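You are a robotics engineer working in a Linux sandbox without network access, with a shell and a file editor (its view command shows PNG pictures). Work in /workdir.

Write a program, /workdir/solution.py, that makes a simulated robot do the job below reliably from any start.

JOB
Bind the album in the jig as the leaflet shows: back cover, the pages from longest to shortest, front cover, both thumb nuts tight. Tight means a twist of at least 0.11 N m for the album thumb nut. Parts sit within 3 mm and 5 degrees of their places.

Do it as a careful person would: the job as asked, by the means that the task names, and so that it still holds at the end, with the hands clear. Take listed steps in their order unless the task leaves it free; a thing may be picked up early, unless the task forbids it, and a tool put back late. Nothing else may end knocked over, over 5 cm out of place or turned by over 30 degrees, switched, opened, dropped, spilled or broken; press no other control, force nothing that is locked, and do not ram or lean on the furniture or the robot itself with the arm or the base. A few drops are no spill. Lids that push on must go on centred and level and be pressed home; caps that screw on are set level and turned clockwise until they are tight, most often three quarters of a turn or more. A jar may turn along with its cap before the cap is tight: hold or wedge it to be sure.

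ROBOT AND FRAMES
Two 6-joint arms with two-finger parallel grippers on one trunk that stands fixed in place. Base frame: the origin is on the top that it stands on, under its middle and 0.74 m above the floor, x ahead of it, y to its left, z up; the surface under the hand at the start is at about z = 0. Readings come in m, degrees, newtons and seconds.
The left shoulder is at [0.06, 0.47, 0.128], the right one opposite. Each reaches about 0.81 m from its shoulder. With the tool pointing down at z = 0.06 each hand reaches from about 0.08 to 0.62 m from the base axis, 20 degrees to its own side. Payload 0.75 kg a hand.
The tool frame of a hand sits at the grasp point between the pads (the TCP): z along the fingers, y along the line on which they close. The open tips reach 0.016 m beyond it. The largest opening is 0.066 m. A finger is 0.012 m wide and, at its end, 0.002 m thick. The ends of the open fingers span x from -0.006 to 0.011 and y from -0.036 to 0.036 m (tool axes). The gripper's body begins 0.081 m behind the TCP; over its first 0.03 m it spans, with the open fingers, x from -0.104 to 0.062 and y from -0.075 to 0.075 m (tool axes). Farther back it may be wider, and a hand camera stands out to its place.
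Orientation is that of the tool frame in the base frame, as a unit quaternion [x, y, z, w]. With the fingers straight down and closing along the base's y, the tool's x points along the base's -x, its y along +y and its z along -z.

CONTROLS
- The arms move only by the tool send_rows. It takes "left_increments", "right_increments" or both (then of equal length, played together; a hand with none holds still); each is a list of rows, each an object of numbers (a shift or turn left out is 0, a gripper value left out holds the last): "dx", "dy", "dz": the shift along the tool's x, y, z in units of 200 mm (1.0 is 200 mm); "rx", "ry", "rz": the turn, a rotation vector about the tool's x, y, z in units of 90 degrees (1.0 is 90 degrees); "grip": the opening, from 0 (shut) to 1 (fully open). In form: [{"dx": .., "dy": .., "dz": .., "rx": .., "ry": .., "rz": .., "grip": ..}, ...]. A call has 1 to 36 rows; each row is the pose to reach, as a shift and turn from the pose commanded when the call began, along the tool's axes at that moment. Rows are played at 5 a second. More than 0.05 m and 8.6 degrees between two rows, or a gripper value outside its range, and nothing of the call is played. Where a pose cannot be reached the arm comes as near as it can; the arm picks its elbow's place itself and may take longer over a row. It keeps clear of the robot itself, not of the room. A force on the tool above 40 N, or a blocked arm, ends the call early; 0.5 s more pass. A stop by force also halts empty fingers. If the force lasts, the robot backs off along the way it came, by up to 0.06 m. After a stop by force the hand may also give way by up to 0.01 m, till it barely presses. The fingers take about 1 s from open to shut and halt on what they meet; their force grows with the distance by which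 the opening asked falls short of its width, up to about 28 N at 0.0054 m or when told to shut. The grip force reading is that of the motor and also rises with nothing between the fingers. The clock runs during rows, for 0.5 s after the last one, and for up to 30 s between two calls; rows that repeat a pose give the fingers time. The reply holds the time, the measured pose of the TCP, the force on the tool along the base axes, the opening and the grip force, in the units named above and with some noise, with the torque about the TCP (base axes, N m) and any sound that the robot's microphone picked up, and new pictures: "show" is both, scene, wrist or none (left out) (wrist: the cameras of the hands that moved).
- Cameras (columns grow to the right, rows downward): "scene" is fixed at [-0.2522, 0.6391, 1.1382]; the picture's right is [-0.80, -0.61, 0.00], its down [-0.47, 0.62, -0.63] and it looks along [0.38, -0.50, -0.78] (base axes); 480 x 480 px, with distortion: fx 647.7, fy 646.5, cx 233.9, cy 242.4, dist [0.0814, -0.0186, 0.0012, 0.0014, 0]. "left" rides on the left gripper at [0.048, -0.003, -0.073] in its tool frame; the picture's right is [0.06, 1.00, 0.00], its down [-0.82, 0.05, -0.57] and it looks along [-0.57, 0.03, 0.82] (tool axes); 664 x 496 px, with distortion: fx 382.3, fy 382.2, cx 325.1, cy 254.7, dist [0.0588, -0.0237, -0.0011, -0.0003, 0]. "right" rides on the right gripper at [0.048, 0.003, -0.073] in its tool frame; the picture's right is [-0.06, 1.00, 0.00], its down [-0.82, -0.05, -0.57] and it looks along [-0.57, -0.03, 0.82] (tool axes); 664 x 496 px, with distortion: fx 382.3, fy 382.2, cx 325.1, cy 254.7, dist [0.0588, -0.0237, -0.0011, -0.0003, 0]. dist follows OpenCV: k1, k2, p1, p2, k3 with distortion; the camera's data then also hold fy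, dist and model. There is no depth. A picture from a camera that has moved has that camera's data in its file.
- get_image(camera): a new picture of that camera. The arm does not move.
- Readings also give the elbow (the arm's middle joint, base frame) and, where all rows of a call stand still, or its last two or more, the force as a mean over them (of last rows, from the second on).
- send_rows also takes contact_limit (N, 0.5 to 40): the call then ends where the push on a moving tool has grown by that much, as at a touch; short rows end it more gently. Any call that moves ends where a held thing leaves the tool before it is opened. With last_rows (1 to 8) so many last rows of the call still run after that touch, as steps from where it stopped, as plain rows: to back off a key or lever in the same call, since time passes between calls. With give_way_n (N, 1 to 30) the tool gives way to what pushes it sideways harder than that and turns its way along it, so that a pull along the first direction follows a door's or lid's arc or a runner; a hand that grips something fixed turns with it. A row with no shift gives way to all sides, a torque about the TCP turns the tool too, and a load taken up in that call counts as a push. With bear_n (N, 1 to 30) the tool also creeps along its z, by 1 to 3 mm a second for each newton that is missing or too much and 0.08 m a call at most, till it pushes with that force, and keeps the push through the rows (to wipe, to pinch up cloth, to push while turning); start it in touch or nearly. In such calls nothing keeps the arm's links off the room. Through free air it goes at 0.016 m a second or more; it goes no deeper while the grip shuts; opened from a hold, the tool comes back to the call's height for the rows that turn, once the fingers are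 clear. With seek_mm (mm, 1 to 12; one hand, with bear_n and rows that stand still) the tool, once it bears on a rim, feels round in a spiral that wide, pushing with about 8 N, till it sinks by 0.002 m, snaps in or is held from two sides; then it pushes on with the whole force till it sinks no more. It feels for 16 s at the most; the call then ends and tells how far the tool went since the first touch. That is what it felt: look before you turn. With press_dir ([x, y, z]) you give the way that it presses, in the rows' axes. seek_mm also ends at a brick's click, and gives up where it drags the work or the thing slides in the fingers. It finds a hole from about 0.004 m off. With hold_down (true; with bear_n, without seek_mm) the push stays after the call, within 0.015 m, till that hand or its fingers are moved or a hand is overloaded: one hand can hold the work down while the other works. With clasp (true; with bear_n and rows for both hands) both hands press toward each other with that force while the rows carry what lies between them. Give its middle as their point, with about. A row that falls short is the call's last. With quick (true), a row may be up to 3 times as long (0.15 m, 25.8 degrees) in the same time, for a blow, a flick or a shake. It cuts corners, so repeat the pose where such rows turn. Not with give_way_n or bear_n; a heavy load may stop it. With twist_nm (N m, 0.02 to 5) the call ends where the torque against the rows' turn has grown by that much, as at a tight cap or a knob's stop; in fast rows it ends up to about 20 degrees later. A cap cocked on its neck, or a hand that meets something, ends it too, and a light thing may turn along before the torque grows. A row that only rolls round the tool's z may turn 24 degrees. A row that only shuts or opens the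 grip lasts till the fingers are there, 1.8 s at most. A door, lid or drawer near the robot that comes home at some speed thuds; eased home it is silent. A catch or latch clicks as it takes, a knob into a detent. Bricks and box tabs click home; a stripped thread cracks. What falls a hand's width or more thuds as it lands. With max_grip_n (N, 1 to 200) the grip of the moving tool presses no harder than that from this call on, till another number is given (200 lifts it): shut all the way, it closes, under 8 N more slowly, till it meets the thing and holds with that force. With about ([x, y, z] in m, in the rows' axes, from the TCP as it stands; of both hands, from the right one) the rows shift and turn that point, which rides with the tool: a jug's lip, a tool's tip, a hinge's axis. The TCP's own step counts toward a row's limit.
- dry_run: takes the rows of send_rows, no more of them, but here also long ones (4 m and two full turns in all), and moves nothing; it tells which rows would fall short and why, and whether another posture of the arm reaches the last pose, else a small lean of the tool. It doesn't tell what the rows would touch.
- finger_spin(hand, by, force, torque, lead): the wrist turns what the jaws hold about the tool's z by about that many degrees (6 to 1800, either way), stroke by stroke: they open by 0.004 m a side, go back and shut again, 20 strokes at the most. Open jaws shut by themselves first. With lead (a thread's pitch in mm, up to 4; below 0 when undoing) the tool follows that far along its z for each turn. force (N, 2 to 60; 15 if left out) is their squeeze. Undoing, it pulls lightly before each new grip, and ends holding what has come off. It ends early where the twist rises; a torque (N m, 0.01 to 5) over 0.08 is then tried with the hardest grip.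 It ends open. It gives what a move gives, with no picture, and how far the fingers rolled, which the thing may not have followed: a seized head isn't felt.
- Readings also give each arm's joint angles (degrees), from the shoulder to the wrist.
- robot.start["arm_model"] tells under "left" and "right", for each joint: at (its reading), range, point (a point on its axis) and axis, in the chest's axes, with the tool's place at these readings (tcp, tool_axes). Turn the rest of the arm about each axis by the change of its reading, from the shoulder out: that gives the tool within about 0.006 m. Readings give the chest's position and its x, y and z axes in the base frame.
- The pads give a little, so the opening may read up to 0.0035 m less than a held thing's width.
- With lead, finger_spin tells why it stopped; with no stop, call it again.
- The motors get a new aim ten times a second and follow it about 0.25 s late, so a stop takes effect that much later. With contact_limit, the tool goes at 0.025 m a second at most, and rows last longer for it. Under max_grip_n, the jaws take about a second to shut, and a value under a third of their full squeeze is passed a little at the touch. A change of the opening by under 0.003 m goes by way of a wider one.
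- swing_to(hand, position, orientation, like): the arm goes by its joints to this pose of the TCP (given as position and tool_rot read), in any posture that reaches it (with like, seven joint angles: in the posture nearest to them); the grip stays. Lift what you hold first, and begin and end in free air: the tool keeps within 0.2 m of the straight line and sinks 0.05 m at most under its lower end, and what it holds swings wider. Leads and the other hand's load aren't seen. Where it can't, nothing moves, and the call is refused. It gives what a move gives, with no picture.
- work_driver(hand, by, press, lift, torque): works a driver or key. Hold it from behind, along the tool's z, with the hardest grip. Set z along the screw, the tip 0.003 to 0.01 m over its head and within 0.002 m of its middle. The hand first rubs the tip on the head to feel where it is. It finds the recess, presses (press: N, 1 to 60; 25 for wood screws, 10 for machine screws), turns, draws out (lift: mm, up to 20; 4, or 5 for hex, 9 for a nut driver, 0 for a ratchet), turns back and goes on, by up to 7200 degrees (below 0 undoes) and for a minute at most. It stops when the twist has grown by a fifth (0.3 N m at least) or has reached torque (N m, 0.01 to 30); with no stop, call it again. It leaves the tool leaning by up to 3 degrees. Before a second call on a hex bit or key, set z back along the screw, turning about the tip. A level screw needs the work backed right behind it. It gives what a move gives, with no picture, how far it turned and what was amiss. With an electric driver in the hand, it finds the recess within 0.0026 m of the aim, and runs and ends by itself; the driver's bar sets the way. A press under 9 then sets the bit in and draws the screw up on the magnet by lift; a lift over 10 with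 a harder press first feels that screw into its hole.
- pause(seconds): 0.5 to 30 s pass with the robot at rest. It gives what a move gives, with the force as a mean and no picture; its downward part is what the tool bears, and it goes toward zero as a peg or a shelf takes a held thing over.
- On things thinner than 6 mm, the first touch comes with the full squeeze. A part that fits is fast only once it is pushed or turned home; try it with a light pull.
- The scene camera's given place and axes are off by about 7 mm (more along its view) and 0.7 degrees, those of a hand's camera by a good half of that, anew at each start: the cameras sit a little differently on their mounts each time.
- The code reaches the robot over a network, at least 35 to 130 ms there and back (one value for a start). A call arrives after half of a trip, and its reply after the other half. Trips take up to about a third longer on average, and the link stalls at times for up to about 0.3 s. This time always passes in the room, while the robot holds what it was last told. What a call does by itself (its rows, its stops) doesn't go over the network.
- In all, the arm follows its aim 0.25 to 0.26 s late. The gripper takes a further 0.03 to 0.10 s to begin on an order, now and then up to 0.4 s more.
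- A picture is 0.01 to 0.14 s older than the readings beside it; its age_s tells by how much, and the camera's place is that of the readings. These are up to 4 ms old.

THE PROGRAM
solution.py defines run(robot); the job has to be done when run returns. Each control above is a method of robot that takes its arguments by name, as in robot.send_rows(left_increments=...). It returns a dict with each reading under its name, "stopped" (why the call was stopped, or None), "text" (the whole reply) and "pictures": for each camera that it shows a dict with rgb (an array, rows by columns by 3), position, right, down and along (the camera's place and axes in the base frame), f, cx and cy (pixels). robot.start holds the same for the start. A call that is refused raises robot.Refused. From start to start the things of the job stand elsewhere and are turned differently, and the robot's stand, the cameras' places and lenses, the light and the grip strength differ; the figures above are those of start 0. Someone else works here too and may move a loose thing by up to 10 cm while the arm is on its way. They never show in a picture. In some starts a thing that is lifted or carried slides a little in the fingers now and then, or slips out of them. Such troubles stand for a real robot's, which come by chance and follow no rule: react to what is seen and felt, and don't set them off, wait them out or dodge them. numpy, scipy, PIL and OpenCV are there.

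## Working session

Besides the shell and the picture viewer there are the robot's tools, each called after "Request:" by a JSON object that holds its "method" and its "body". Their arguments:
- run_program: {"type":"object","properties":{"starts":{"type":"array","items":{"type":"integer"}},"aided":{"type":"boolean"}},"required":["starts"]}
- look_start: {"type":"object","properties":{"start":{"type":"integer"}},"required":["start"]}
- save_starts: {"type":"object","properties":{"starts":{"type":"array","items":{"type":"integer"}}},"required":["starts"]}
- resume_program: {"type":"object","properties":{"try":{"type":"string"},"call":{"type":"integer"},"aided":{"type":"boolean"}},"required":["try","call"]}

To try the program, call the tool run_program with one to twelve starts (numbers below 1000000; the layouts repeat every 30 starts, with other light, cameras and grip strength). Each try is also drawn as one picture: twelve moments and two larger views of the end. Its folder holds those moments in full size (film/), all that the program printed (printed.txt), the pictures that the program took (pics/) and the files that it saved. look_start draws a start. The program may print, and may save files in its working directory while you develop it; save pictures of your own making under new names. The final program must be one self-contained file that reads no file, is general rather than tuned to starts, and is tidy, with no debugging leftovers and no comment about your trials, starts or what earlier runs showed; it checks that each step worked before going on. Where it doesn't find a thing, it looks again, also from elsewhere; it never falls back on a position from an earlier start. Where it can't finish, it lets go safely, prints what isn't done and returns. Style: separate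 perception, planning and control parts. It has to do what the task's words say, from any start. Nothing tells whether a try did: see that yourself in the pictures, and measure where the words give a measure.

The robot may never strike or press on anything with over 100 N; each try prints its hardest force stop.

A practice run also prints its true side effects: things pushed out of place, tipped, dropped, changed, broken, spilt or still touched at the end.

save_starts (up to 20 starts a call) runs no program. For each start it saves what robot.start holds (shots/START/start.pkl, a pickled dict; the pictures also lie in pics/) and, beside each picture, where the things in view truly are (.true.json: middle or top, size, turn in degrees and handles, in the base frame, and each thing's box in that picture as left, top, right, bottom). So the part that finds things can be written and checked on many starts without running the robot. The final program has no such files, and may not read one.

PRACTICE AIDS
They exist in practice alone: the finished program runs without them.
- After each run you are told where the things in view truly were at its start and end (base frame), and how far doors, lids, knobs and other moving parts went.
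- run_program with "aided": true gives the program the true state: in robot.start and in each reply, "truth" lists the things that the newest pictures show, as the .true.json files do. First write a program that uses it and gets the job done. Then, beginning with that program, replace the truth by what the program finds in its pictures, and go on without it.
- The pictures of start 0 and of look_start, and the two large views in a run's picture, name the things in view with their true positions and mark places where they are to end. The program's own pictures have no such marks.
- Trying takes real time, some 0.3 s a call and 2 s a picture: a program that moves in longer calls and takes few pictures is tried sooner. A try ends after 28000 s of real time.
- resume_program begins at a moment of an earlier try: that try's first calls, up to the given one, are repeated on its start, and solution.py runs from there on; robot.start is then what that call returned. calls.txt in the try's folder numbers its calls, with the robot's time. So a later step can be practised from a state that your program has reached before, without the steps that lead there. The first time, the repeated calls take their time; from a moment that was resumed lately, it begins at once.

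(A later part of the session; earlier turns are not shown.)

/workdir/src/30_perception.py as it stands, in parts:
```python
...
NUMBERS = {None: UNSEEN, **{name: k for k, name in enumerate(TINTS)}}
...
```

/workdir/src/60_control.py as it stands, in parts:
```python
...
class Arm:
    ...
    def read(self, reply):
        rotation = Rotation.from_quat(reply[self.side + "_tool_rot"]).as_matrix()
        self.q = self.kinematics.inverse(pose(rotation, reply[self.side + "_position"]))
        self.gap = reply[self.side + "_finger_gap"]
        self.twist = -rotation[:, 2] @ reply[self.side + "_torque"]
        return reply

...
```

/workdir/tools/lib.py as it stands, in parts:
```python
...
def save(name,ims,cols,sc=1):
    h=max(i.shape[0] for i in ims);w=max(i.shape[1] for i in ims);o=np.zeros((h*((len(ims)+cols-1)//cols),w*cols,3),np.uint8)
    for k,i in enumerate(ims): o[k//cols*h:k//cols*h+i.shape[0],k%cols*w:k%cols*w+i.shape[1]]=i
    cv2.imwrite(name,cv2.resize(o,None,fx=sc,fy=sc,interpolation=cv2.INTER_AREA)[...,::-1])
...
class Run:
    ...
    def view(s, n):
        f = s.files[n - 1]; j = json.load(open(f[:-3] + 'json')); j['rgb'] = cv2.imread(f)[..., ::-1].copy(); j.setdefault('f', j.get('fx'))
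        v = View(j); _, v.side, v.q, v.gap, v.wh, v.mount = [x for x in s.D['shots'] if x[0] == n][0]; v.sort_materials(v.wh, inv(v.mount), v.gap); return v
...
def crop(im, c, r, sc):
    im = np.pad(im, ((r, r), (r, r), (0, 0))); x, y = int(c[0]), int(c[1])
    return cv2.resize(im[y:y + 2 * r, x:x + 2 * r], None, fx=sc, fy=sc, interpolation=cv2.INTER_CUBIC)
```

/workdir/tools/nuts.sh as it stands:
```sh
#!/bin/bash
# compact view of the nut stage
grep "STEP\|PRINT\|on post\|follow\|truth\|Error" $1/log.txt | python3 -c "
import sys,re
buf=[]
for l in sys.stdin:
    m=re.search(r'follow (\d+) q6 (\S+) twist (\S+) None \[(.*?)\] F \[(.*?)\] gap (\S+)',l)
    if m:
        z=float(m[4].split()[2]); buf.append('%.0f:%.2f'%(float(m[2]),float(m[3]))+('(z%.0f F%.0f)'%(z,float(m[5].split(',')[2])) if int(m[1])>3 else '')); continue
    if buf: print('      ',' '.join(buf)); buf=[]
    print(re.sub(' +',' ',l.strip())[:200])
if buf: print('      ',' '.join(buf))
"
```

Request:
{"method": "run_program", "body": {"starts": [71,72,73,74,75,76,77,80,81,82,83,84]}}

```text
start 71: the program ran to its end; ended at 954 s after 688 calls; force stops 0; side effects: none; picture: runs/033_start71/film.png
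truly, at the start (base frame, m): binding jig middle [0.354, -0.04, 0.013], turned 5.0 degrees; album back cover middle [0.386, 0.098, 0.034], turned -2.0 degrees; album page middle [0.383, -0.42, 0.018], turned -6.0 degrees; album page middle [0.399, -0.269, 0.018], turned -6.0 degrees; album page middle [0.396, 0.326, 0.018], turned -2.0 degrees; album page middle [0.375, -0.496, 0.018], turned -6.0 degrees; album page middle [0.391, -0.345, 0.018], turned -6.0 degrees; album page middle [0.389, 0.174, 0.018], turned -2.0 degrees; album front cover middle [0.392, 0.25, 0.018], turned -2.0 degrees; album thumb nut middle [0.266, 0.141, 0.013], turned -92.0 degrees; album thumb nut middle [0.274, -0.294, 0.013], turned -96.0 degrees; first album board middle [0.366, 0.213, 0.008], turned -92.0 degrees; second album board middle [0.362, -0.38, 0.008], turned -96.0 degrees; album leaflet middle [0.627, -0.064, 0.133], turned -88.0 degrees
truly, at the end (base frame, m): binding jig middle [0.354, -0.04, 0.013], turned 5.0 degrees; album back cover middle [0.354, -0.04, 0.04], turned 5.0 degrees; album page middle [0.35, -0.04, 0.028], turned 5.0 degrees; album page middle [0.345, -0.04, 0.031], turned 5.0 degrees; album page middle [0.339, -0.04, 0.034], turned 5.0 degrees; album page middle [0.335, -0.041, 0.037], turned 5.0 degrees; album page middle [0.33, -0.042, 0.04], turned 5.0 degrees; album page middle [0.324, -0.042, 0.043], turned 5.0 degrees; album front cover middle [0.32, -0.042, 0.046], turned 5.0 degrees; album thumb nut middle [0.289, -0.027, 0.055], turned -133.0 degrees; album thumb nut middle [0.348, -0.021, 0.055], turned -106.0 degrees; second album board middle [0.362, -0.38, 0.008], turned -96.0 degrees; first album board middle [0.366, 0.213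, 0.008], turned -92.0 degrees

start 72: the program ran to its end; ended at 1003 s after 712 calls; force stops 0; side effects: none; picture: runs/033_start72/film.png
truly, at the start (base frame, m): binding jig middle [0.285, -0.03, 0.013], turned -90.0 degrees; album back cover middle [0.316, 0.16, 0.034], turned -8.0 degrees; album page middle [0.307, -0.358, 0.018], turned -4.0 degrees; album page middle [0.318, -0.207, 0.018], turned -4.0 degrees; album page middle [0.35, 0.385, 0.018], turned -8.0 degrees; album page middle [0.302, -0.434, 0.018], turned -4.0 degrees; album page middle [0.313, -0.282, 0.018], turned -4.0 degrees; album page middle [0.327, 0.235, 0.018], turned -8.0 degrees; album front cover middle [0.339, 0.31, 0.018], turned -8.0 degrees; album thumb nut middle [0.197, 0.196, 0.013], turned -178.0 degrees; album thumb nut middle [0.194, -0.236, 0.013], turned -94.0 degrees; second album board middle [0.285, -0.319, 0.008], turned -94.0 degrees; first album board middle [0.308, 0.276, 0.008], turned -98.0 degrees; album leaflet middle [0.578, -0.051, 0.133], turned -88.0 degrees
truly, at the end (base frame, m): binding jig middle [0.285, -0.03, 0.013], turned -90.0 degrees; album back cover middle [0.285, -0.03, 0.04], turned -90.0 degrees; album page middle [0.284, -0.026, 0.028], turned -91.0 degrees; album page middle [0.285, -0.021, 0.031], turned -91.0 degrees; album page middle [0.285, -0.016, 0.034], turned -90.0 degrees; album page middle [0.284, -0.01, 0.037], turned -91.0 degrees; album page middle [0.285, -0.006, 0.04], turned -91.0 degrees; album page middle [0.285, -0.001, 0.043], turned -91.0 degrees; album front cover middle [0.285, 0.004, 0.046], turned -91.0 degrees; album thumb nut middle [0.305, 0.034, 0.055], turned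 155.0 degrees; album thumb nut middle [0.304, -0.026, 0.055], turned -118.0 degrees; second album board middle [0.285, -0.319, 0.008], turned -94.0 degrees; first album board middle [0.308, 0.276, 0.008], turned -98.0 degrees

start 73: the program ran to its end; ended at 950 s after 663 calls; force stops 0; side effects: none; picture: runs/033_start73/film.png
truly, at the start (base frame, m): binding jig middle [0.298, -0.012, 0.013], turned -19.0 degrees; album back cover middle [0.35, 0.137, 0.034], turned 3.0 degrees; album page middle [0.325, -0.355, 0.018], turned -9.0 degrees; album page middle [0.35, -0.205, 0.018], turned -9.0 degrees; album page middle [0.338, 0.365, 0.018], turned 3.0 degrees; album page middle [0.313, -0.43, 0.018], turned -9.0 degrees; album page middle [0.338, -0.28, 0.018], turned -9.0 degrees; album page middle [0.346, 0.213, 0.018], turned 3.0 degrees; album front cover middle [0.342, 0.289, 0.018], turned 3.0 degrees; album thumb nut middle [0.226, 0.168, 0.013], turned -87.0 degrees; album thumb nut middle [0.223, -0.223, 0.013], turned -99.0 degrees; first album board middle [0.319, 0.25, 0.008], turned -87.0 degrees; second album board middle [0.307, -0.314, 0.008], turned -99.0 degrees; album leaflet middle [0.582, -0.049, 0.133], turned -88.0 degrees
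truly, at the end (base frame, m): binding jig middle [0.298, -0.012, 0.013], turned -19.0 degrees; album back cover middle [0.298, -0.012, 0.04], turned -19.0 degrees; album page middle [0.294, -0.011, 0.028], turned -19.0 degrees; album page middle [0.289, -0.009, 0.031], turned -19.0 degrees; album page middle [0.285, -0.007, 0.034], turned -19.0 degrees; album page middle [0.281, -0.006, 0.037], turned -19.0 degrees; album page middle [0.276, -0.004, 0.04], turned -19.0 degrees; album page middle [0.272, -0.003, 0.043], turned -19.0 degrees; album front cover middle [0.267, -0.001, 0.046], turned -19.0 degrees; album thumb nut middle [0.301, 0.007, 0.055], turned -119.0 degrees; album thumb nut middle [0.244, 0.027, 0.055], turned -118.0 degrees; second album board middle [0.307, -0.314, 0.008], turned -99.0 degrees; first album board middle [0.319, 0.25, 0.008], turned -87.0 degrees

start 74: the program ran to its end; ended at 1012 s after 715 calls; force stops 0; side effects: none; picture: runs/033_start74/film.png
truly, at the start (base frame, m): binding jig middle [0.285, -0.03, 0.013], turned -90.0 degrees; album back cover middle [0.307, 0.16, 0.034], turned -10.0 degrees; album page middle [0.316, -0.361, 0.018], turned 8.0 degrees; album page middle [0.296, -0.21, 0.018], turned 8.0 degrees; album page middle [0.346, 0.384, 0.018], turned -10.0 degrees; album page middle [0.327, -0.436, 0.018], turned 8.0 degrees; album page middle [0.306, -0.285, 0.018], turned 8.0 degrees; album page middle [0.32, 0.235, 0.018], turned -10.0 degrees; album front cover middle [0.333, 0.309, 0.018], turned -10.0 degrees; album thumb nut middle [0.194, 0.218, 0.013], turned -100.0 degrees; album thumb nut middle [0.165, -0.248, 0.013], turned 39.0 degrees; second album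 board middle [0.286, -0.326, 0.008], turned -82.0 degrees; album leaflet middle [0.582, -0.027, 0.133], turned -88.0 degrees; first album board middle [0.302, 0.276, 0.008], turned -100.0 degrees
truly, at the end (base frame, m): binding jig middle [0.285, -0.03, 0.013], turned -90.0 degrees; album back cover middle [0.285, -0.03, 0.04], turned -90.0 degrees; album page middle [0.284, -0.026, 0.028], turned -92.0 degrees; album page middle [0.284, -0.022, 0.031], turned -91.0 degrees; album page middle [0.285, -0.017, 0.034], turned -91.0 degrees; album page middle [0.284, -0.011, 0.037], turned -91.0 degrees; album page middle [0.285, -0.007, 0.04], turned -91.0 degrees; album page middle [0.285, -0.001, 0.043], turned -90.0 degrees; album front cover middle [0.285, 0.003, 0.046], turned -90.0 degrees; album thumb nut middle [0.305, 0.033, 0.055], turned -125.0 degrees; album thumb nut middle [0.304, -0.027, 0.055], turned 9.0 degrees; second album board middle [0.286, -0.326, 0.008], turned -82.0 degrees; first album board middle [0.302, 0.276, 0.008], turned -100.0 degrees

start 75: the program ran to its end; ended at 1138 s after 817 calls; force stops 0; side effects: none; picture: runs/033_start75/film.png
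truly, at the start (base frame, m): binding jig middle [0.335, -0.08, 0.013], turned -90.0 degrees; album back cover middle [0.346, 0.092, 0.034], turned -8.0 degrees; album page middle [0.359, -0.396, 0.018], turned 1.0 degrees; album page middle [0.358, -0.244, 0.018], turned 1.0 degrees; album page middle [0.378, 0.318, 0.018], turned -8.0 degrees; album page middle [0.36, -0.472, 0.018], turned 1.0 degrees; album page middle [0.358, -0.32, 0.018], turned 1.0 degrees; album page middle [0.356, 0.168, 0.018], turned -8.0 degrees; album front cover middle [0.367, 0.243, 0.018], turned -8.0 degrees; album thumb nut middle [0.218, 0.156, 0.013], turned -27.0 degrees; album thumb nut middle [0.236, -0.283, 0.013], turned -89.0 degrees; second album board middle [0.334, -0.358, 0.008], turned -89.0 degrees; first album board middle [0.337, 0.209, 0.008], turned -98.0 degrees; album leaflet middle [0.613, -0.069, 0.133], turned -87.0 degrees
truly, at the end (base frame, m): binding jig middle [0.334, -0.081, 0.013], turned -90.0 degrees; album back cover middle [0.333, -0.082, 0.04], turned -90.0 degrees; album page middle [0.332, -0.077, 0.028], turned -90.0 degrees; album page middle [0.333, -0.072, 0.031], turned -90.0 degrees; album page middle [0.333, -0.067, 0.034], turned -92.0 degrees; album page middle [0.333, -0.062, 0.037], turned -91.0 degrees; album page middle [0.333, -0.057, 0.04], turned -91.0 degrees; album page middle [0.333, -0.053, 0.043], turned -90.0 degrees; album front cover middle [0.333, -0.047, 0.046], turned -90.0 degrees; album thumb nut middle [0.352, -0.017, 0.055], turned -55.0 degrees; album thumb nut middle [0.352, -0.077, 0.055], turned -106.0 degrees; second album board middle [0.334, -0.358, 0.008], turned -89.0 degrees; first album board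 middle [0.337, 0.209, 0.008], turned -98.0 degrees
the fingers did not close on the second thumb nut

start 76: the program ran to its end; ended at 1044 s after 736 calls; force stops 0; side effects: none; picture: runs/033_start76/film.png
truly, at the start (base frame, m): binding jig middle [0.285, -0.03, 0.013], turned -90.0 degrees; album back cover middle [0.311, 0.156, 0.034], turned -12.0 degrees; album page middle [0.315, -0.378, 0.018], turned -17.0 degrees; album page middle [0.358, -0.232, 0.018], turned -17.0 degrees; album page middle [0.359, 0.378, 0.018], turned -12.0 degrees; album page middle [0.293, -0.451, 0.018], turned -17.0 degrees; album page middle [0.337, -0.305, 0.018], turned -17.0 degrees; album page middle [0.327, 0.23, 0.018], turned -12.0 degrees; album front cover middle [0.343, 0.304, 0.018], turned -12.0 degrees; album thumb nut middle [0.2, 0.219, 0.013], turned -102.0 degrees; album thumb nut middle [0.23, -0.234, 0.013], turned -107.0 degrees; first album board middle [0.311, 0.272, 0.008], turned -102.0 degrees; second album board middle [0.302, -0.334, 0.008], turned -107.0 degrees; album leaflet middle [0.581, -0.01, 0.133], turned -89.0 degrees
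truly, at the end (base frame, m): binding jig middle [0.285, -0.03, 0.013], turned -90.0 degrees; album back cover middle [0.286, -0.029, 0.04], turned -90.0 degrees; album page middle [0.286, -0.026, 0.028], turned -90.0 degrees; album page middle [0.285, -0.021, 0.031], turned -90.0 degrees; album page middle [0.286, -0.016, 0.034], turned -89.0 degrees; album page middle [0.285, -0.011, 0.037], turned -89.0 degrees; album page middle [0.285, -0.006, 0.04], turned -90.0 degrees; album page middle [0.286, 0.0, 0.043], turned -90.0 degrees; album front cover middle [0.285, 0.005, 0.046], turned -90.0 degrees; album thumb nut middle [0.305, 0.035, 0.055], turned -135.0 degrees; album thumb nut middle [0.305, -0.025, 0.055], turned -119.0 degrees; second album board middle [0.302, -0.334, 0.008], turned -107.0 degrees; first album board middle [0.311, 0.272, 0.008], turned -102.0 degrees
the left arm stopped: stopped in row 1 (left hand): the held thing left the tool; the commanded pose is now the measured one

start 77: the program ran to its end; ended at 1094 s after 729 calls; force stops 0; side effects: none; picture: runs/033_start77/film.png
truly, at the start (base frame, m): binding jig middle [0.283, 0.037, 0.013], turned -173.0 degrees; album back cover middle [0.305, 0.151, 0.034], turned -2.0 degrees; album page middle [0.309, -0.349, 0.018], turned 3.0 degrees; album page middle [0.301, -0.197, 0.018], turned 3.0 degrees; album page middle [0.313, 0.379, 0.018], turned -2.0 degrees; album page middle [0.313, -0.425, 0.018], turned 3.0 degrees; album page middle [0.305, -0.273, 0.018], turned 3.0 degrees; album page middle [0.307, 0.227, 0.018], turned -2.0 degrees; album front cover middle [0.31, 0.303, 0.018], turned -2.0 degrees; album thumb nut middle [0.184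, 0.194, 0.013], turned -92.0 degrees; album thumb nut middle [0.181, -0.241, 0.013], turned -87.0 degrees; second album board middle [0.282, -0.312, 0.008], turned -87.0 degrees; first album board middle [0.284, 0.266, 0.008], turned -92.0 degrees; album leaflet middle [0.575, -0.027, 0.133], turned -91.0 degrees
truly, at the end (base frame, m): binding jig middle [0.283, 0.037, 0.013], turned -173.0 degrees; album back cover middle [0.283, 0.037, 0.04], turned -173.0 degrees; album page middle [0.288, 0.037, 0.028], turned -173.0 degrees; album page middle [0.292, 0.039, 0.031], turned -173.0 degrees; album page middle [0.296, 0.039, 0.034], turned -173.0 degrees; album page middle [0.302, 0.038, 0.037], turned -173.0 degrees; album page middle [0.307, 0.04, 0.04], turned -173.0 degrees; album page middle [0.312, 0.04, 0.043], turned -173.0 degrees; album front cover middle [0.317, 0.041, 0.046], turned -173.0 degrees; album thumb nut middle [0.349, 0.026, 0.055], turned -107.0 degrees; album thumb nut middle [0.289, 0.019, 0.055], turned -96.0 degrees; second album board middle [0.282, -0.312, 0.008], turned -87.0 degrees; first album board middle [0.284, 0.266, 0.008], turned -92.0 degrees
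the first thumb nut is not seen where it was

start 80: the program ran to its end; ended at 1035 s after 701 calls; force stops 0; side effects: none; picture: runs/033_start80/film.png
truly, at the start (base frame, m): binding jig middle [0.235, 0.02, 0.013], turned -90.0 degrees; album back cover middle [0.291, 0.187, 0.034], turned 5.0 degrees; album page middle [0.292, -0.325, 0.018], turned 6.0 degrees; album page middle [0.277, -0.173, 0.018], turned 6.0 degrees; album page middle [0.272, 0.414, 0.018], turned 5.0 degrees; album page middle [0.3, -0.4, 0.018], turned 6.0 degrees; album page middle [0.284, -0.249, 0.018], turned 6.0 degrees; album page middle [0.284, 0.263, 0.018], turned 5.0 degrees; album front cover middle [0.278, 0.339, 0.018], turned 5.0 degrees; album thumb nut middle [0.166, 0.215, 0.013], turned -85.0 degrees; album thumb nut middle [0.177, -0.222, 0.013], turned -88.0 degrees; second album board middle [0.263, -0.289, 0.008], turned -84.0 degrees; album leaflet middle [0.526, 0.04, 0.133], turned -94.0 degrees; first album board middle [0.256, 0.299, 0.008], turned -85.0 degrees
truly, at the end (base frame, m): binding jig middle [0.235, 0.02, 0.013], turned -90.0 degrees; album back cover middle [0.235, 0.02, 0.04], turned -90.0 degrees; album page middle [0.235, 0.023, 0.028], turned -90.0 degrees; album page middle [0.235, 0.028, 0.031], turned -89.0 degrees; album page middle [0.236, 0.035, 0.034], turned -90.0 degrees; album page middle [0.236, 0.04, 0.037], turned -90.0 degrees; album page middle [0.235, 0.045, 0.04], turned -90.0 degrees; album page middle [0.235, 0.049, 0.043], turned -90.0 degrees; album front cover middle [0.235, 0.054, 0.046], turned -91.0 degrees; album thumb nut middle [0.254, 0.084, 0.055], turned -107.0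 degrees; album thumb nut middle [0.254, 0.024, 0.055], turned -109.0 degrees; first album board middle [0.256, 0.299, 0.008], turned -85.0 degrees; second album board middle [0.263, -0.289, 0.008], turned -84.0 degrees

start 81: the program ran to its end; ended at 1768 s after 1053 calls; force stops 0; side effects: none; picture: runs/033_start81/film.png
truly, at the start (base frame, m): binding jig middle [0.285, -0.08, 0.013], turned -90.0 degrees; album back cover middle [0.313, 0.101, 0.034], turned 3.0 degrees; album page middle [0.338, -0.395, 0.018], turned 4.0 degrees; album page middle [0.327, -0.244, 0.018], turned 4.0 degrees; album page middle [0.299, 0.329, 0.018], turned 3.0 degrees; album page middle [0.344, -0.471, 0.018], turned 4.0 degrees; album page middle [0.333, -0.32, 0.018], turned 4.0 degrees; album page middle [0.308, 0.177, 0.018], turned 3.0 degrees; album front cover middle [0.304, 0.253, 0.018], turned 3.0 degrees; album thumb nut middle [0.189, 0.132, 0.013], turned -87.0 degrees; album thumb nut middle [0.208, -0.29, 0.013], turned -86.0 degrees; album leaflet middle [0.566, -0.064, 0.133], turned -88.0 degrees; first album board middle [0.281, 0.214, 0.008], turned -87.0 degrees; second album board middle [0.311, -0.359, 0.008], turned -86.0 degrees
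truly, at the end (base frame, m): binding jig middle [0.285, -0.08, 0.013], turned -90.0 degrees; album back cover middle [0.285, -0.079, 0.04], turned -90.0 degrees; album page middle [0.284, -0.076, 0.029], turned -90.0 degrees; album page middle [0.284, -0.07, 0.031], turned -89.0 degrees; album page middle [0.284, -0.066, 0.034], turned -89.0 degrees; album page middle [0.284, -0.06, 0.037], turned -89.0 degrees; album page middle [0.284, -0.056, 0.04], turned -89.0 degrees; album page middle [0.284, -0.05, 0.043], turned -90.0 degrees; album front cover middle [0.284, -0.045, 0.046], turned -90.0 degrees; album thumb nut middle [0.304, -0.015, 0.055], turned -100.0 degrees; album thumb nut middle [0.215, -0.306, 0.017], turned -152.0 degrees; second album board middle [0.31, -0.359, 0.008], turned -86.0 degrees; first album board middle [0.281, 0.214, 0.008], turned -87.0 degrees
the left arm stopped: stopped in row 4 (left hand): the held thing left the tool; the commanded pose is now the measured one
the right arm stopped: stopped in row 6 (right hand): the held thing left the tool; the commanded pose is now the measured one
the second thumb nut is not found
the second thumb nut is not found
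the second thumb nut is not found
the second thumb nut is not found
the second thumb nut is not found
the second thumb nut is not found
not done: second thumb nut

start 82: the program ran to its end; ended at 1028 s after 725 calls; force stops 0; side effects: none; picture: runs/033_start82/film.png
truly, at the start (base frame, m): binding jig middle [0.252, -0.09, 0.013], turned 148.0 degrees; album back cover middle [0.248, 0.09, 0.034], turned -6.0 degrees; album page middle [0.278, -0.39, 0.018], turned 0.0 degrees; album page middle [0.277, -0.238, 0.018], turned 0.0 degrees; album page middle [0.272, 0.317, 0.018], turned -6.0 degrees; album page middle [0.279, -0.466, 0.018], turned 0.0 degrees; album page middle [0.278, -0.314, 0.018], turned 0.0 degrees; album page middle [0.256, 0.166, 0.018], turned -6.0 degrees; album front cover middle [0.264, 0.242, 0.018], turned -6.0 degrees; album thumb nut middle [0.13, 0.141, 0.013], turned -96.0 degrees; album thumb nut middle [0.156, -0.277, 0.013], turned -90.0 degrees; album leaflet middle [0.529, -0.075, 0.133], turned -88.0 degrees; first album board middle [0.235, 0.206, 0.008], turned -96.0 degrees; second album board middle [0.253, -0.352, 0.008], turned -90.0 degrees
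truly, at the end (base frame, m): binding jig middle [0.252, -0.09, 0.013], turned 148.0 degrees; album back cover middle [0.252, -0.09, 0.04], turned -33.0 degrees; album page middle [0.248, -0.089, 0.028], turned -33.0 degrees; album page middle [0.244, -0.086, 0.031], turned -33.0 degrees; album page middle [0.24, -0.083, 0.034], turned -33.0 degrees; album page middle [0.236, -0.08, 0.037], turned -32.0 degrees; album page middle [0.233, -0.077, 0.04], turned -33.0 degrees; album page middle [0.228, -0.075, 0.043], turned -32.0 degrees; album front cover middle [0.223, -0.071, 0.046], turned -33.0 degrees; album thumb nut middle [0.209, -0.04, 0.055], turned -117.0 degrees; album thumb nut middle [0.259, -0.072, 0.055], turned -115.0 degrees; second album board middle [0.253, -0.352, 0.008], turned -90.0 degrees; first album board middle [0.235, 0.206, 0.008], turned -96.0 degrees
the second thumb nut has missed its post; lifting it again

start 83: the program ran to its end; ended at 956 s after 681 calls; force stops 0; side effects: none; picture: runs/033_start83/film.png
truly, at the start (base frame, m): binding jig middle [0.326, -0.035, 0.013], turned -57.0 degrees; album back cover middle [0.355, 0.156, 0.034], turned -6.0 degrees; album page middle [0.389, -0.364, 0.018], turned 9.0 degrees; album page middle [0.365, -0.213, 0.018], turned 9.0 degrees; album page middle [0.378, 0.383, 0.018], turned -6.0 degrees; album page middle [0.401, -0.439, 0.018], turned 9.0 degrees; album page middle [0.377, -0.288, 0.018], turned 9.0 degrees; album page middle [0.363, 0.231, 0.018], turned -6.0 degrees; album front cover middle [0.37, 0.307, 0.018], turned -6.0 degrees; album thumb nut middle [0.237, 0.206, 0.013], turned -96.0 degrees; album thumb nut middle [0.25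, -0.27, 0.013], turned -81.0 degrees; second album board middle [0.358, -0.33, 0.008], turned -81.0 degrees; first album board middle [0.342, 0.272, 0.008], turned -96.0 degrees; album leaflet middle [0.623, -0.042, 0.133], turned -89.0 degrees
truly, at the end (base frame, m): binding jig middle [0.326, -0.035, 0.013], turned -57.0 degrees; album back cover middle [0.327, -0.035, 0.04], turned -57.0 degrees; album page middle [0.323, -0.032, 0.028], turned -57.0 degrees; album page middle [0.321, -0.027, 0.031], turned -57.0 degrees; album page middle [0.32, -0.024, 0.034], turned -58.0 degrees; album page middle [0.317, -0.019, 0.037], turned -57.0 degrees; album page middle [0.313, -0.016, 0.04], turned -57.0 degrees; album page middle [0.31, -0.01, 0.043], turned -58.0 degrees; album front cover middle [0.308, -0.006, 0.046], turned -57.0 degrees; album thumb nut middle [0.308, 0.029, 0.055], turned -124.0 degrees; album thumb nut middle [0.34, -0.021, 0.055], turned -94.0 degrees; second album board middle [0.358, -0.33, 0.008], turned -81.0 degrees; first album board middle [0.342, 0.272, 0.008], turned -96.0 degrees

start 84: the program ran to its end; ended at 1052 s after 728 calls; force stops 0; side effects: none; picture: runs/033_start84/film.png
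truly, at the start (base frame, m): binding jig middle [0.235, 0.048, 0.013], turned 170.0 degrees; album back cover middle [0.303, 0.178, 0.034], turned 6.0 degrees; album page middle [0.271, -0.291, 0.018], turned 1.0 degrees; album page middle [0.269, -0.139, 0.018], turned 1.0 degrees; album page middle [0.279, 0.405, 0.018], turned 6.0 degrees; album page middle [0.272, -0.367, 0.018], turned 1.0 degrees; album page middle [0.27, -0.215, 0.018], turned 1.0 degrees; album page middle [0.295, 0.254, 0.018], turned 6.0 degrees; album front cover middle [0.287, 0.329, 0.018], turned 6.0 degrees; album thumb nut middle [0.178, 0.184, 0.013], turned -133.0 degrees; album thumb nut middle [0.147, -0.179, 0.013], turned -89.0 degrees; first album board middle [0.266, 0.289, 0.008], turned -84.0 degrees; album leaflet middle [0.534, 0.023, 0.133], turned -91.0 degrees; second album board middle [0.245, -0.254, 0.008], turned -89.0 degrees
truly, at the end (base frame, m): binding jig middle [0.235, 0.048, 0.013], turned 170.0 degrees; album back cover middle [0.236, 0.048, 0.04], turned -11.0 degrees; album page middle [0.232, 0.048, 0.028], turned -10.0 degrees; album page middle [0.226, 0.05, 0.031], turned -11.0 degrees; album page middle [0.222, 0.05, 0.034], turned -10.0 degrees; album page middle [0.216, 0.052, 0.037], turned -10.0 degrees; album page middle [0.213, 0.053, 0.04], turned -10.0 degrees; album page middle [0.207, 0.053, 0.043], turned -10.0 degrees; album front cover middle [0.201, 0.054, 0.046], turned -11.0 degrees; album thumb nut middle [0.235, 0.067, 0.055], turned -162.0 degrees; album thumb nut middle [0.176, 0.078, 0.055], turned -106.0 degrees; first album board middle [0.266, 0.289, 0.008], turned -84.0 degrees; second album board middle [0.245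, -0.254, 0.008], turned -89.0 degrees
the purple page is caught; lifting it again
```

```bash
cd /workdir; grep -n "PRINT\|STEP\|STOPPED\|PICK" runs/033_start81/log.txt | cut -c1-170 | head -50; n=$(grep -n "PRINT the right arm" runs/033_start81/log.txt | head -1 | cut -d: -f1); sed -n "$((n-22)),$((n+16))p" runs/033_start81/log.txt | cut -c1-190
```

```text
47:[ 69.5 c32 p10] STEP back cover
56:[103.3 c35 p11] PICK back cover left [317.85  97.64  15.98   2.8    0.03] grip [ 20.17   0.   -14.15   0.   -10.     0.  ] cost 0.7 lean 0
114:[156.7 c74 p18] STEP purple page
126:[172.3 c79 p19] PICK purple page right [ 337.99 -398.08   16.03    3.49    0.03] grip [  9.    0.  -12.5   0.    0.    0. ] cost 0.0 lean 0
185:[230.6 c119 p26] STEP blue page
195:[233.4 c122 p27] PICK blue page right [ 328.29 -247.44   15.98    3.46    0.02] grip [  9.    0.  -12.5   0.    0.    0. ] cost 0.0 lean 0
252:[288.4 c162 p34] STEP green page
263:[304.1 c167 p35] PICK green page left [307.01 325.74  16.     2.73   0.01] grip [ 11.17   0.   -14.15   0.   -10.     0.  ] cost 0.5 lean 0
280:[323.9 c179 p37] send_rows {} STOPPED stopped in row 4 (left hand): the held thing left the tool; the commanded pose is now the measured one
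282:[323.9 c179 p37] PRINT the left arm stopped: stopped in row 4 (left hand): the held thing left the tool; the commanded pose is now the measured one
285:[329.3 c182 p37] STEP green page
297:[339.7 c188 p39] PICK green page left [304.47 324.9   16.     2.36   0.  ] grip [ 11.17   0.   -14.15   0.   -10.     0.  ] cost 0.6 lean 0
355:[392.5 c229 p46] STEP yellow page
365:[408.5 c234 p47] PICK yellow page right [ 342.25 -474.54   15.99    3.53    0.03] grip [  9.    0.  -12.5   0.    0.    0. ] cost 0.0 lean 0
419:[469.6 c276 p54] STEP orange page
426:[472.5 c279 p55] PICK orange page right [ 332.96 -322.76   15.98    3.44    0.03] grip [ -0.    0.  -12.5   0.    0.    0. ] cost 0.0 lean 0
474:[524.3 c316 p62] STEP red page
483:[539.9 c321 p63] PICK red page left [313.91 173.93  15.98   2.82   0.01] grip [ 10.09   0.   -13.39   0.    -5.     0.  ] cost 0.4 lean 0
537:[590.1 c361 p70] STEP front cover
545:[592.9 c364 p71] PICK front cover left [310.5  249.54  15.98   2.62   0.05] grip [ 10.09   0.   -13.39   0.    -5.     0.  ] cost 0.3 lean 0
607:[672.5 c419 p83] STEP first thumb nut
616:[684.1 c423 p84] PICK first thumb nut left [193.61 130.22   4.93   1.62   0.  ] grip [  0.77   0.   -21.35   0.    -5.     0.  ] cost 0.1 lean 0
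672:[729.1 c462 p91] STEP first thumb nut
895:[1046.2 c663 p123] STEP second thumb nut
903:[1051.5 c666 p124] PICK second thumb nut right [ 207.46 -292.38    7.82   -0.92    0.  ] grip [ -0.   0. -21.   0.   0.   0.] cost 0.0 lean 0
924:[1072.2 c683 p127] send_rows {} STOPPED stopped in row 6 (right hand): the held thing left the tool; the commanded pose is now the measured one
926:[1072.2 c683 p127] PRINT the right arm stopped: stopped in row 6 (right hand): the held thing left the tool; the commanded pose is now the measured one
969:[1184.9 c747 p146] PRINT the second thumb nut is not found
1010:[1299.8 c808 p165] PRINT the second thumb nut is not found
1051:[1414.8 c869 p184] PRINT the second thumb nut is not found
1092:[1530.2 c930 p203] PRINT the second thumb nut is not found
1133:[1645.6 c991 p222] PRINT the second thumb nut is not found
1174:[1761.0 c1052 p241] PRINT the second thumb nut is not found
1176:[1768.2 c1053 p241] PRINT not done: second thumb nut
[1054.9 c667 p124]   move r to [ 207.46 -292.38   98.82 -129.68    0.  ] err [ 2.01 -0.56  0.49  0.24 -0.06 -0.32] F [2.9, 5.4, 0.9]
[1056.0 c669 p125]   posts [0.66 0.46 0.86 0.09]
[1056.0 c669 p125]     fit front cover 0.98 40/41 d [-0.66 -0.02  0.19  0.02  0.02 -0.93] sd [2.12 0.97 1.25 0.68 0.88 0.94]
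[1056.0 c669 p125]     fit second thumb nut 0.96 94/34 d [ 1.39 -0.12 -1.49  0.04  0.07  0.07] sd [0.25 0.22 0.47 0.71 0.79 3.  ]
[1056.0 c669 p125]   noticed [('front cover', array([286.9 , -47.16,  44.7 , -90.86,   0.  ]))] misfits [1.67 0.86]
[1057.9 c670 p125]   move r to [ 208.48 -292.49   55.43 -129.89    0.  ] err [-0.01 -0.93  0.29 -0.07 -0.04  0.35] F [0.5, -0.2, 2.8]
[1059.1 c672 p126]     fit second thumb nut 0.98 108/46 d [ 0.37 -0.21 -0.35 -0.03 -0.12  0.28] sd [0.2  0.18 0.29 0.55 0.56 2.97]
[1059.1 c672 p126]   noticed [] misfits [0.93]
[1060.5 c673 p126]   move r to [ 208.65 -292.59   50.89 -129.94    0.  ] err [-0.29 -0.81  0.32 -0.06  0.48  0.09] F [-0.2, 0.0, 1.6]
[1061.6 c674 p126]   move r to [ 208.65 -292.59   46.24 -129.94    0.  ] err [-0.04  0.21  0.3  -0.21 -0.34 -0.34] F [0.6, 0.8, 3.9]
[1061.6 c674 p126]   lowered, left 0.3
[1062.7 c675 p126]   move r to [ 208.65 -292.59   40.11 -129.94    0.  ] err [ 0.05  0.34  1.1  -0.25  0.02 -0.09] F [1.2, 0.3, 3.3]
[1063.7 c676 p126]   move r to [ 208.65 -292.59   34.23 -129.94    0.  ] err [ 0.51  0.56  0.33 -0.27  0.03 -0.  ] F [0.0, 0.3, 2.3]
[1064.7 c677 p126]   move r to [ 208.65 -292.59   30.9  -129.94    0.  ] err [-0.31  0.09 -0.48 -0.27  0.03 -0.01] F [0.9, -0.3, 2.9]
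[1065.8 c678 p126]   move r to [ 208.65 -292.59   27.24 -129.94    0.  ] err [-0.54 -0.69 -0.15 -0.18 -0.18  0.14] F [0.9, 1.8, 3.5]
[1065.8 c678 p126]   lowered, left -0.2
[1067.4 c679 p126]   opening r 0 -> 0.0204 22.4
[1068.8 c680 p126]   move r to [ 208.02 -293.98   46.1  -130.33    0.02] err [-0.6   0.41  0.67 -0.16  0.15 -0.11] F [-0.7, -1.4, -4.6]
[1069.9 c682 p127]     fit second thumb nut 0.96 65/24 d [ 0.98 -0.15  0.31  0.17 -0.89 -0.03] sd [0.34 0.15 0.35 0.57 0.63 2.  ]
[1069.9 c682 p127]   held True [  1.54   0.14 -20.56  -0.02   0.71   0.11]
[1072.2 c683 p127] send_rows {} STOPPED stopped in row 6 (right hand): the held thing left the tool; the commanded pose is now the measured one
[1072.2 c683 p127]    TEXT ['stopped in row 6 (right hand): the held thing left the tool; the commanded pose is now the measured one']
[1072.2 c683 p127] PRINT the right arm stopped: stopped in row 6 (right hand): the held thing left the tool; the commanded pose is now the measured one
[1075.4 c685 p127]   opening r 35 -> 0.0352 0.0
[1076.7 c686 p127]   move r to [ 206.47 -294.32  115.   -130.34    0.33] err [-0.79 -1.66 -1.11  0.17 -0.06 -0.07] F [-0.7, 0.7, -3.9]
[1078.1 c687 p127]   opening r 66 -> 0.0663 0.1
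[1079.5 c688 p127]   move r to [ 169.7  -339.75  170.   -130.08    0.  ] err [ 0.62  1.77 -2.46 -0.09  0.01 -0.15] F [-1.1, -0.3, -3.4]
[1080.6 c690 p128]   find second thumb nut pic 128 False
[1084.5 c691 p128]   move r to [ 158.33 -293.77  140.    179.92    0.  ] err [-0.01 -0.59 -0.08  0.09  0.   -0.01] F [1.9, 2.2, 2.5]
[1085.7 c693 p129]   find second thumb nut pic 129 False
[1092.0 c694 p129]   move r to [ 216.94 -343.09  140.    -80.08    0.  ] err [-2.64 -1.03 -4.26 -0.82  0.11  0.09] F [-3.0, -0.5, -1.1]
[1093.1 c696 p130]   find second thumb nut pic 130 False
[1099.8 c697 p130]   move r to [300. -40. 200. 180.  12.] err [ 3.09 -0.89  4.94 -0.43 -0.3   0.1 ] F [-6.7, -12.3, -4.9]
[1100.9 c699 p131]   find second thumb nut pic 131 False
[1103.3 c700 p131]   move r to [ 300. -200.  200.  180.   12.] err [-2.16 -0.73  0.28 -0.41 -0.   -0.05] F [6.4, 6.3, 2.3]
[1104.4 c702 p132]   find second thumb nut pic 132 False
[1107.5 c703 p132]   move r to [ 300. -360.  200.  180.   12.] err [-1.75 -0.8   0.93 -0.18 -0.16 -0.33] F [2.9, 1.8, 0.8]
[1108.6 c705 p133]   find second thumb nut pic 133 False
[1112.3 c706 p133]   move r to [ 300. -520.  200.  180.   12.] err [-4.21  1.22 -2.91 -0.65  0.46 -0.19] F [-5.5, 1.3, -2.2]
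```

```bash
cd /workdir && cat > view/t2.py <<'E'
exec(open('tools/lib.py').read())
r=Run('033_start81')
save('view/m.png',[r.view(n).rgb.astype(np.uint8) for n in (127,128,129,130)],2,1)
E
python3 view/t2.py; tools/nuts.sh runs/033_start81 | sed -n '10,80p' | cut -c1-260
```

```text
[590.1 c361 p70] STEP front cover
[672.5 c419 p83] STEP first thumb nut
[729.1 c462 p91] STEP first thumb nut
       -107:0.06 -57:0.04 -6:0.07 44:0.05 93:0.05 -156:-0.05(z103 F-2)
[755.2 c474 p92] on post [306.95 -18.51 53.46 -62.56 0. ] height 5.8 in hand [-3.44 -2. 49.28] off post [-0.12 0.15 -3.74]
[763.8 c482 p93] on post [306.99 -18.67 53.67 -63.18 0. ] height 6.0 in hand [ 0.3 0.02 21.11] off post [-0.15 0.04 -3.52]
       153:0.07(z73 F-2) 153:0.11 -156:-0.04(z75 F0)
[776.0 c489 p94] on post [306.85 -19.61 52.56 -63.93 0. ] height 4.9 in hand [-2.09 1.12 21.96] off post [-0.29 -0.75 -4.63]
[787.3 c499 p95] on post [306.91 -19.44 52.64 -63.57 0.01] height 4.9 in hand [ 3.37 -0.29 18.4 ] off post [-0.24 -0.46 -4.56]
[795.2 c506 p96] on post [307.01 -19.23 52.54 -64.32 0. ] height 4.8 in hand [ 0.95 -0.25 20.92] off post [-0.16 -0.21 -4.65]
       153:0.08(z73 F0) 153:0.12 -156:-0.05(z73 F-2)
[807.3 c513 p97] on post [306.76 -19.5 51.7 -64.18 0. ] height 4.0 in hand [ 0.77 -0.45 21.44] off post [-0.4 -0.41 -5.49]
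       153:0.09(z72 F2) 154:0.07 -155:-0.07(z72 F-1)
[820.0 c520 p98] on post [306.86 -19.2 50.89 -61.49 0. ] height 3.2 in hand [ 0.46 -0.26 21.36] off post [-0.3 -0.09 -6.3 ]
       154:0.11(z70 F-0) 154:0.13 -155:-0.06(z72 F-0)
[832.7 c527 p99] on post [307.13 -19.31 50.15 -65.03 0. ] height 2.5 in hand [ 0.76 1.31 21.77] off post [-0.05 -0.17 -7.04]
       154:0.07(z69 F4) 155:0.07 -154:-0.02(z68 F-1)
[845.0 c534 p100] on post [306.76 -19.26 49.34 -67.43 0.01] height 1.6 in hand [ 0.89 0.23 19.16] off post [-0.42 -0.09 -7.86]
[853.1 c541 p101] on post [306.74 -19.45 49.26 -76.85 0.01] height 1.6 in hand [ 0.37 -0.49 22.48] off post [-0.43 -0.26 -7.94]
       -27:0.07(z71 F3) -12:0.08 3:0.06 18:0.04 33:0.06 48:0.09 63:0.09 78:0.14 93:0.05 108:0.03 123:0.06 138:0.13 153:0.10 153:0.05 -156:-0.03(z72 F1)
[874.0 c560 p102] on post [306.78 -19.25 48.54 -88.68 0.01] height 0.8 in hand [-0.94 0.51 23.15] off post [-0.38 -0.04 -8.66]
       -142:0.08 -126:0.03 -112:0.11 -97:0.11 -81:0.10 -66:0.11 -51:0.12 -36:0.10 -22:0.04 -6:0.08 9:0.06 24:0.07 39:0.07 54:0.06 69:0.06 84:0.07 99:0.08 113:0.05 128:0.07 143:0.13 158:0.13 159:0.12 -156:-0.03(z70 F-1)
[900.3 c587 p103] on post [306.97 -19.2 47.38 -92.94 0.01] height -0.3 in hand [ 0.28 0.11 22.64] off post [-0.2 0.02 -9.83]
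       -141:0.20 -126:0.25 -112:0.17 -96:0.36 -96:0.23
[1046.2 c663 p123] STEP second thumb nut
[1072.2 c683 p127] PRINT the right arm stopped: stopped in row 6 (right hand): the held thing left the tool; the commanded pose is now the measured one
[1184.9 c747 p146] PRINT the second thumb nut is not found
[1299.8 c808 p165] PRINT the second thumb nut is not found
[1414.8 c869 p184] PRINT the second thumb nut is not found
[1530.2 c930 p203] PRINT the second thumb nut is not found
[1645.6 c991 p222] PRINT the second thumb nut is not found
[1761.0 c1052 p241] PRINT the second thumb nut is not found
[1768.2 c1053 p241] PRINT not done: second thumb nut
```

View /workdir/view/m.png

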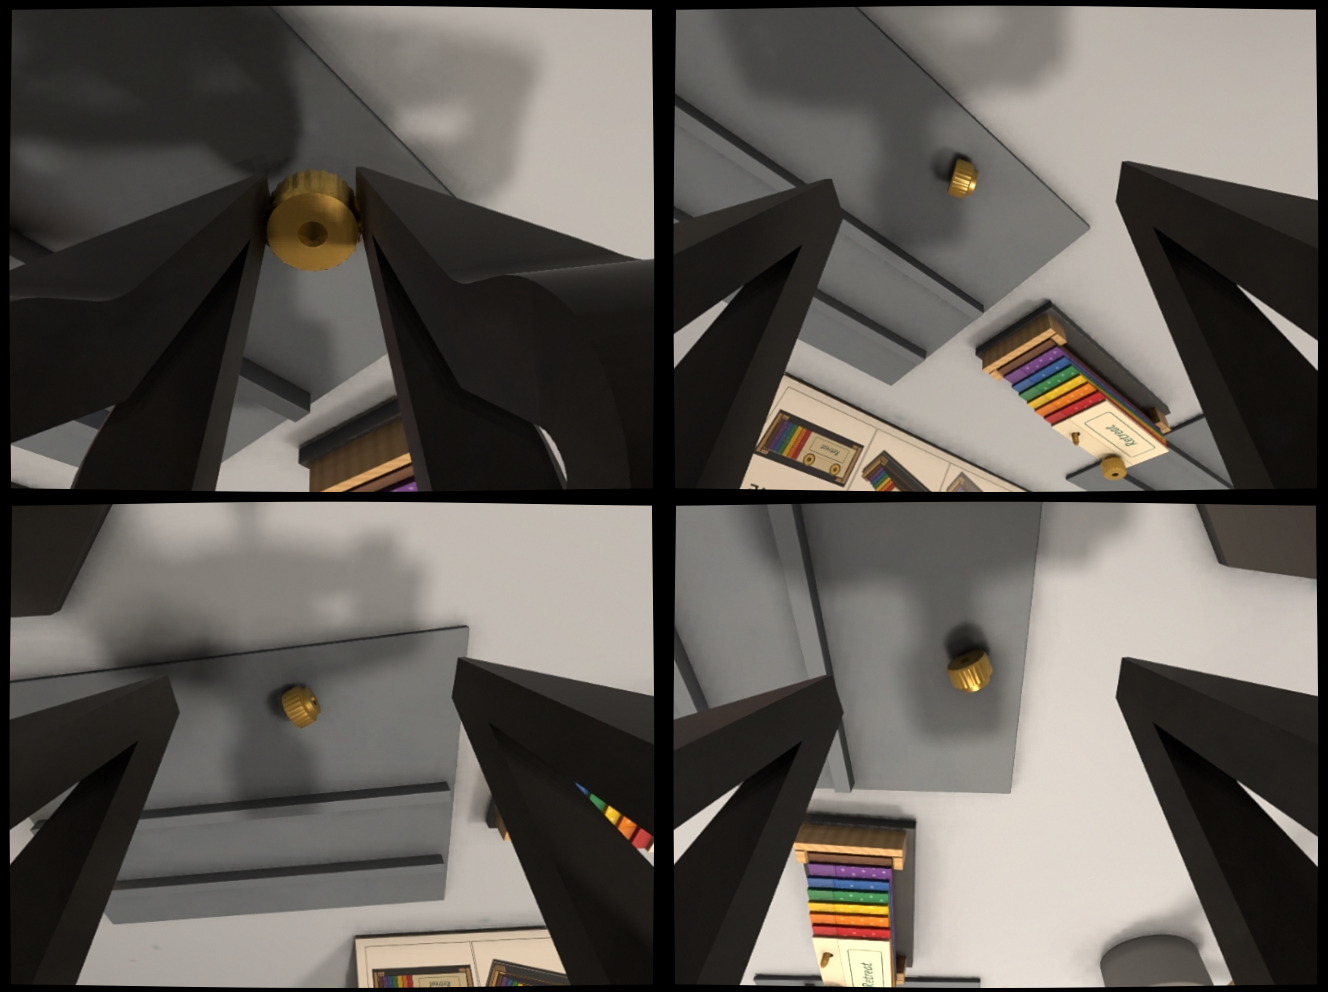

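```bash
cd /workdir && cat > view/t2.py <<'E'
exec(open('tools/lib.py').read())
r=Run('033_start81')
ims=[]
for n in (128,129,130,132,133,136,137):
    v=r.view(n); m=(v.labels==NUMBERS['gold']).astype(np.uint8); k,l,st,c=cv2.connectedComponentsWithStats(m)
    i=1+st[1:,4].argmax(); ims.append(crop(v.rgb.astype(np.uint8),c[i],40,5))
save('view/m.png',ims,4,1)
E
python3 view/t2.py; sed -n "575,606p;835,895p" runs/033_start81/log.txt | grep -v "follow\|move\|lowered" | cut -c1-170
```

```text
[627.1 c389 p76]     fit front cover 0.99 114/118 d [ 0.35  0.01 -0.19  0.01  0.09  0.03] sd [0.16 0.04 0.07 0.27 0.09 0.04]
[627.1 c389 p76]   held True [ 11.13  -0.16 -14.    -0.02  -4.85  -0.04]
[636.9 c399 p77]     fit front cover 0.99 124/125 d [ 0.3   0.01 -0.02 -0.    0.07 -0.  ] sd [0.2  0.04 0.07 0.25 0.1  0.04]
[636.9 c399 p77]   held True [ 11.45  -0.17 -14.01  -0.02  -4.92  -0.04]
[638.8 c400 p77]   opening l 66 -> 0.0659 0.0
[642.0 c403 p78]     fit front cover 1.00 121/116 d [-0.83 -0.26 -0.03  0.1   0.   -0.32] sd [0.2  0.04 0.17 0.47 0.25 0.07]
[642.0 c403 p78]   check_at True
[645.9 c406 p79]   find first thumb nut pic 79 False
[650.5 c409 p80]   find first thumb nut pic 80 False
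[657.2 c412 p81]   find first thumb nut pic 81 False
[668.0 c416 p82]   find first thumb nut pic 82 False
[672.5 c419 p83]   find first thumb nut pic 83 [193.61 130.21   4.93   0.8    0.  ]
[900.3 c587 p103]   posts [0.66 0.46 0.58 0.65]
[900.3 c587 p103]     fit front cover 0.97 85/85 d [ 0.19  0.36  0.02 -0.01 -0.09  0.37] sd [0.16 0.5  0.87 0.91 0.42 0.4 ]
[900.3 c587 p103]     fit first thumb nut 0.90 100/48 d [ 0.12  0.09 -1.29 -0.23 -0.59 -0.18] sd [0.14 0.21 0.24 0.5  0.49 2.97]
[900.3 c587 p103]   noticed [('front cover', array([287.24, -48.22,  44.68, -90.94,   0.05])), ('first thumb nut', array([306.97, -19.2 ,  47.38, -92.94,   0.01]))] misfi
[900.3 c587 p103]   on post [306.97 -19.2   47.38 -92.94   0.01] height -0.3 in hand [ 0.28  0.11 22.64] off post [-0.2   0.02 -9.83]
[902.3 c588 p103]   opening r 0 -> 0.0204 22.5
[907.9 c594 p103]   opening r 35 -> 0.0353 0.0
[909.1 c595 p103]   opening r 35 -> 0.0353 0.1
[912.3 c597 p103]   opening r 66 -> 0.0659 0.2
[923.9 c601 p104]   find second thumb nut pic 104 False
[928.7 c604 p105]   find second thumb nut pic 105 False
[935.4 c607 p106]   find second thumb nut pic 106 False
[946.0 c611 p107]   find second thumb nut pic 107 False
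[950.4 c614 p108]   find second thumb nut pic 108 False
[957.0 c617 p109]   find second thumb nut pic 109 False
[969.3 c621 p110]   find second thumb nut pic 110 False
[972.9 c624 p111]   find second thumb nut pic 111 False
[977.1 c627 p112]   find second thumb nut pic 112 False
[982.0 c630 p113]   find second thumb nut pic 113 False
[987.0 c633 p114]   find second thumb nut pic 114 False
[997.5 c637 p115]   find second thumb nut pic 115 False
[1001.1 c640 p116]   find second thumb nut pic 116 False
[1004.5 c643 p117]   find second thumb nut pic 117 False
[1018.4 c647 p118]   find second thumb nut pic 118 False
[1022.0 c650 p119]   find second thumb nut pic 119 False
[1026.3 c653 p120]   find second thumb nut pic 120 False
[1031.1 c656 p121]   find second thumb nut pic 121 False
[1036.0 c659 p122]   find second thumb nut pic 122 False
[1046.2 c663 p123]   find second thumb nut pic 123 [ 207.61 -292.22    7.86   -0.38    0.  ]
[1046.2 c663 p123] STEP second thumb nut
```

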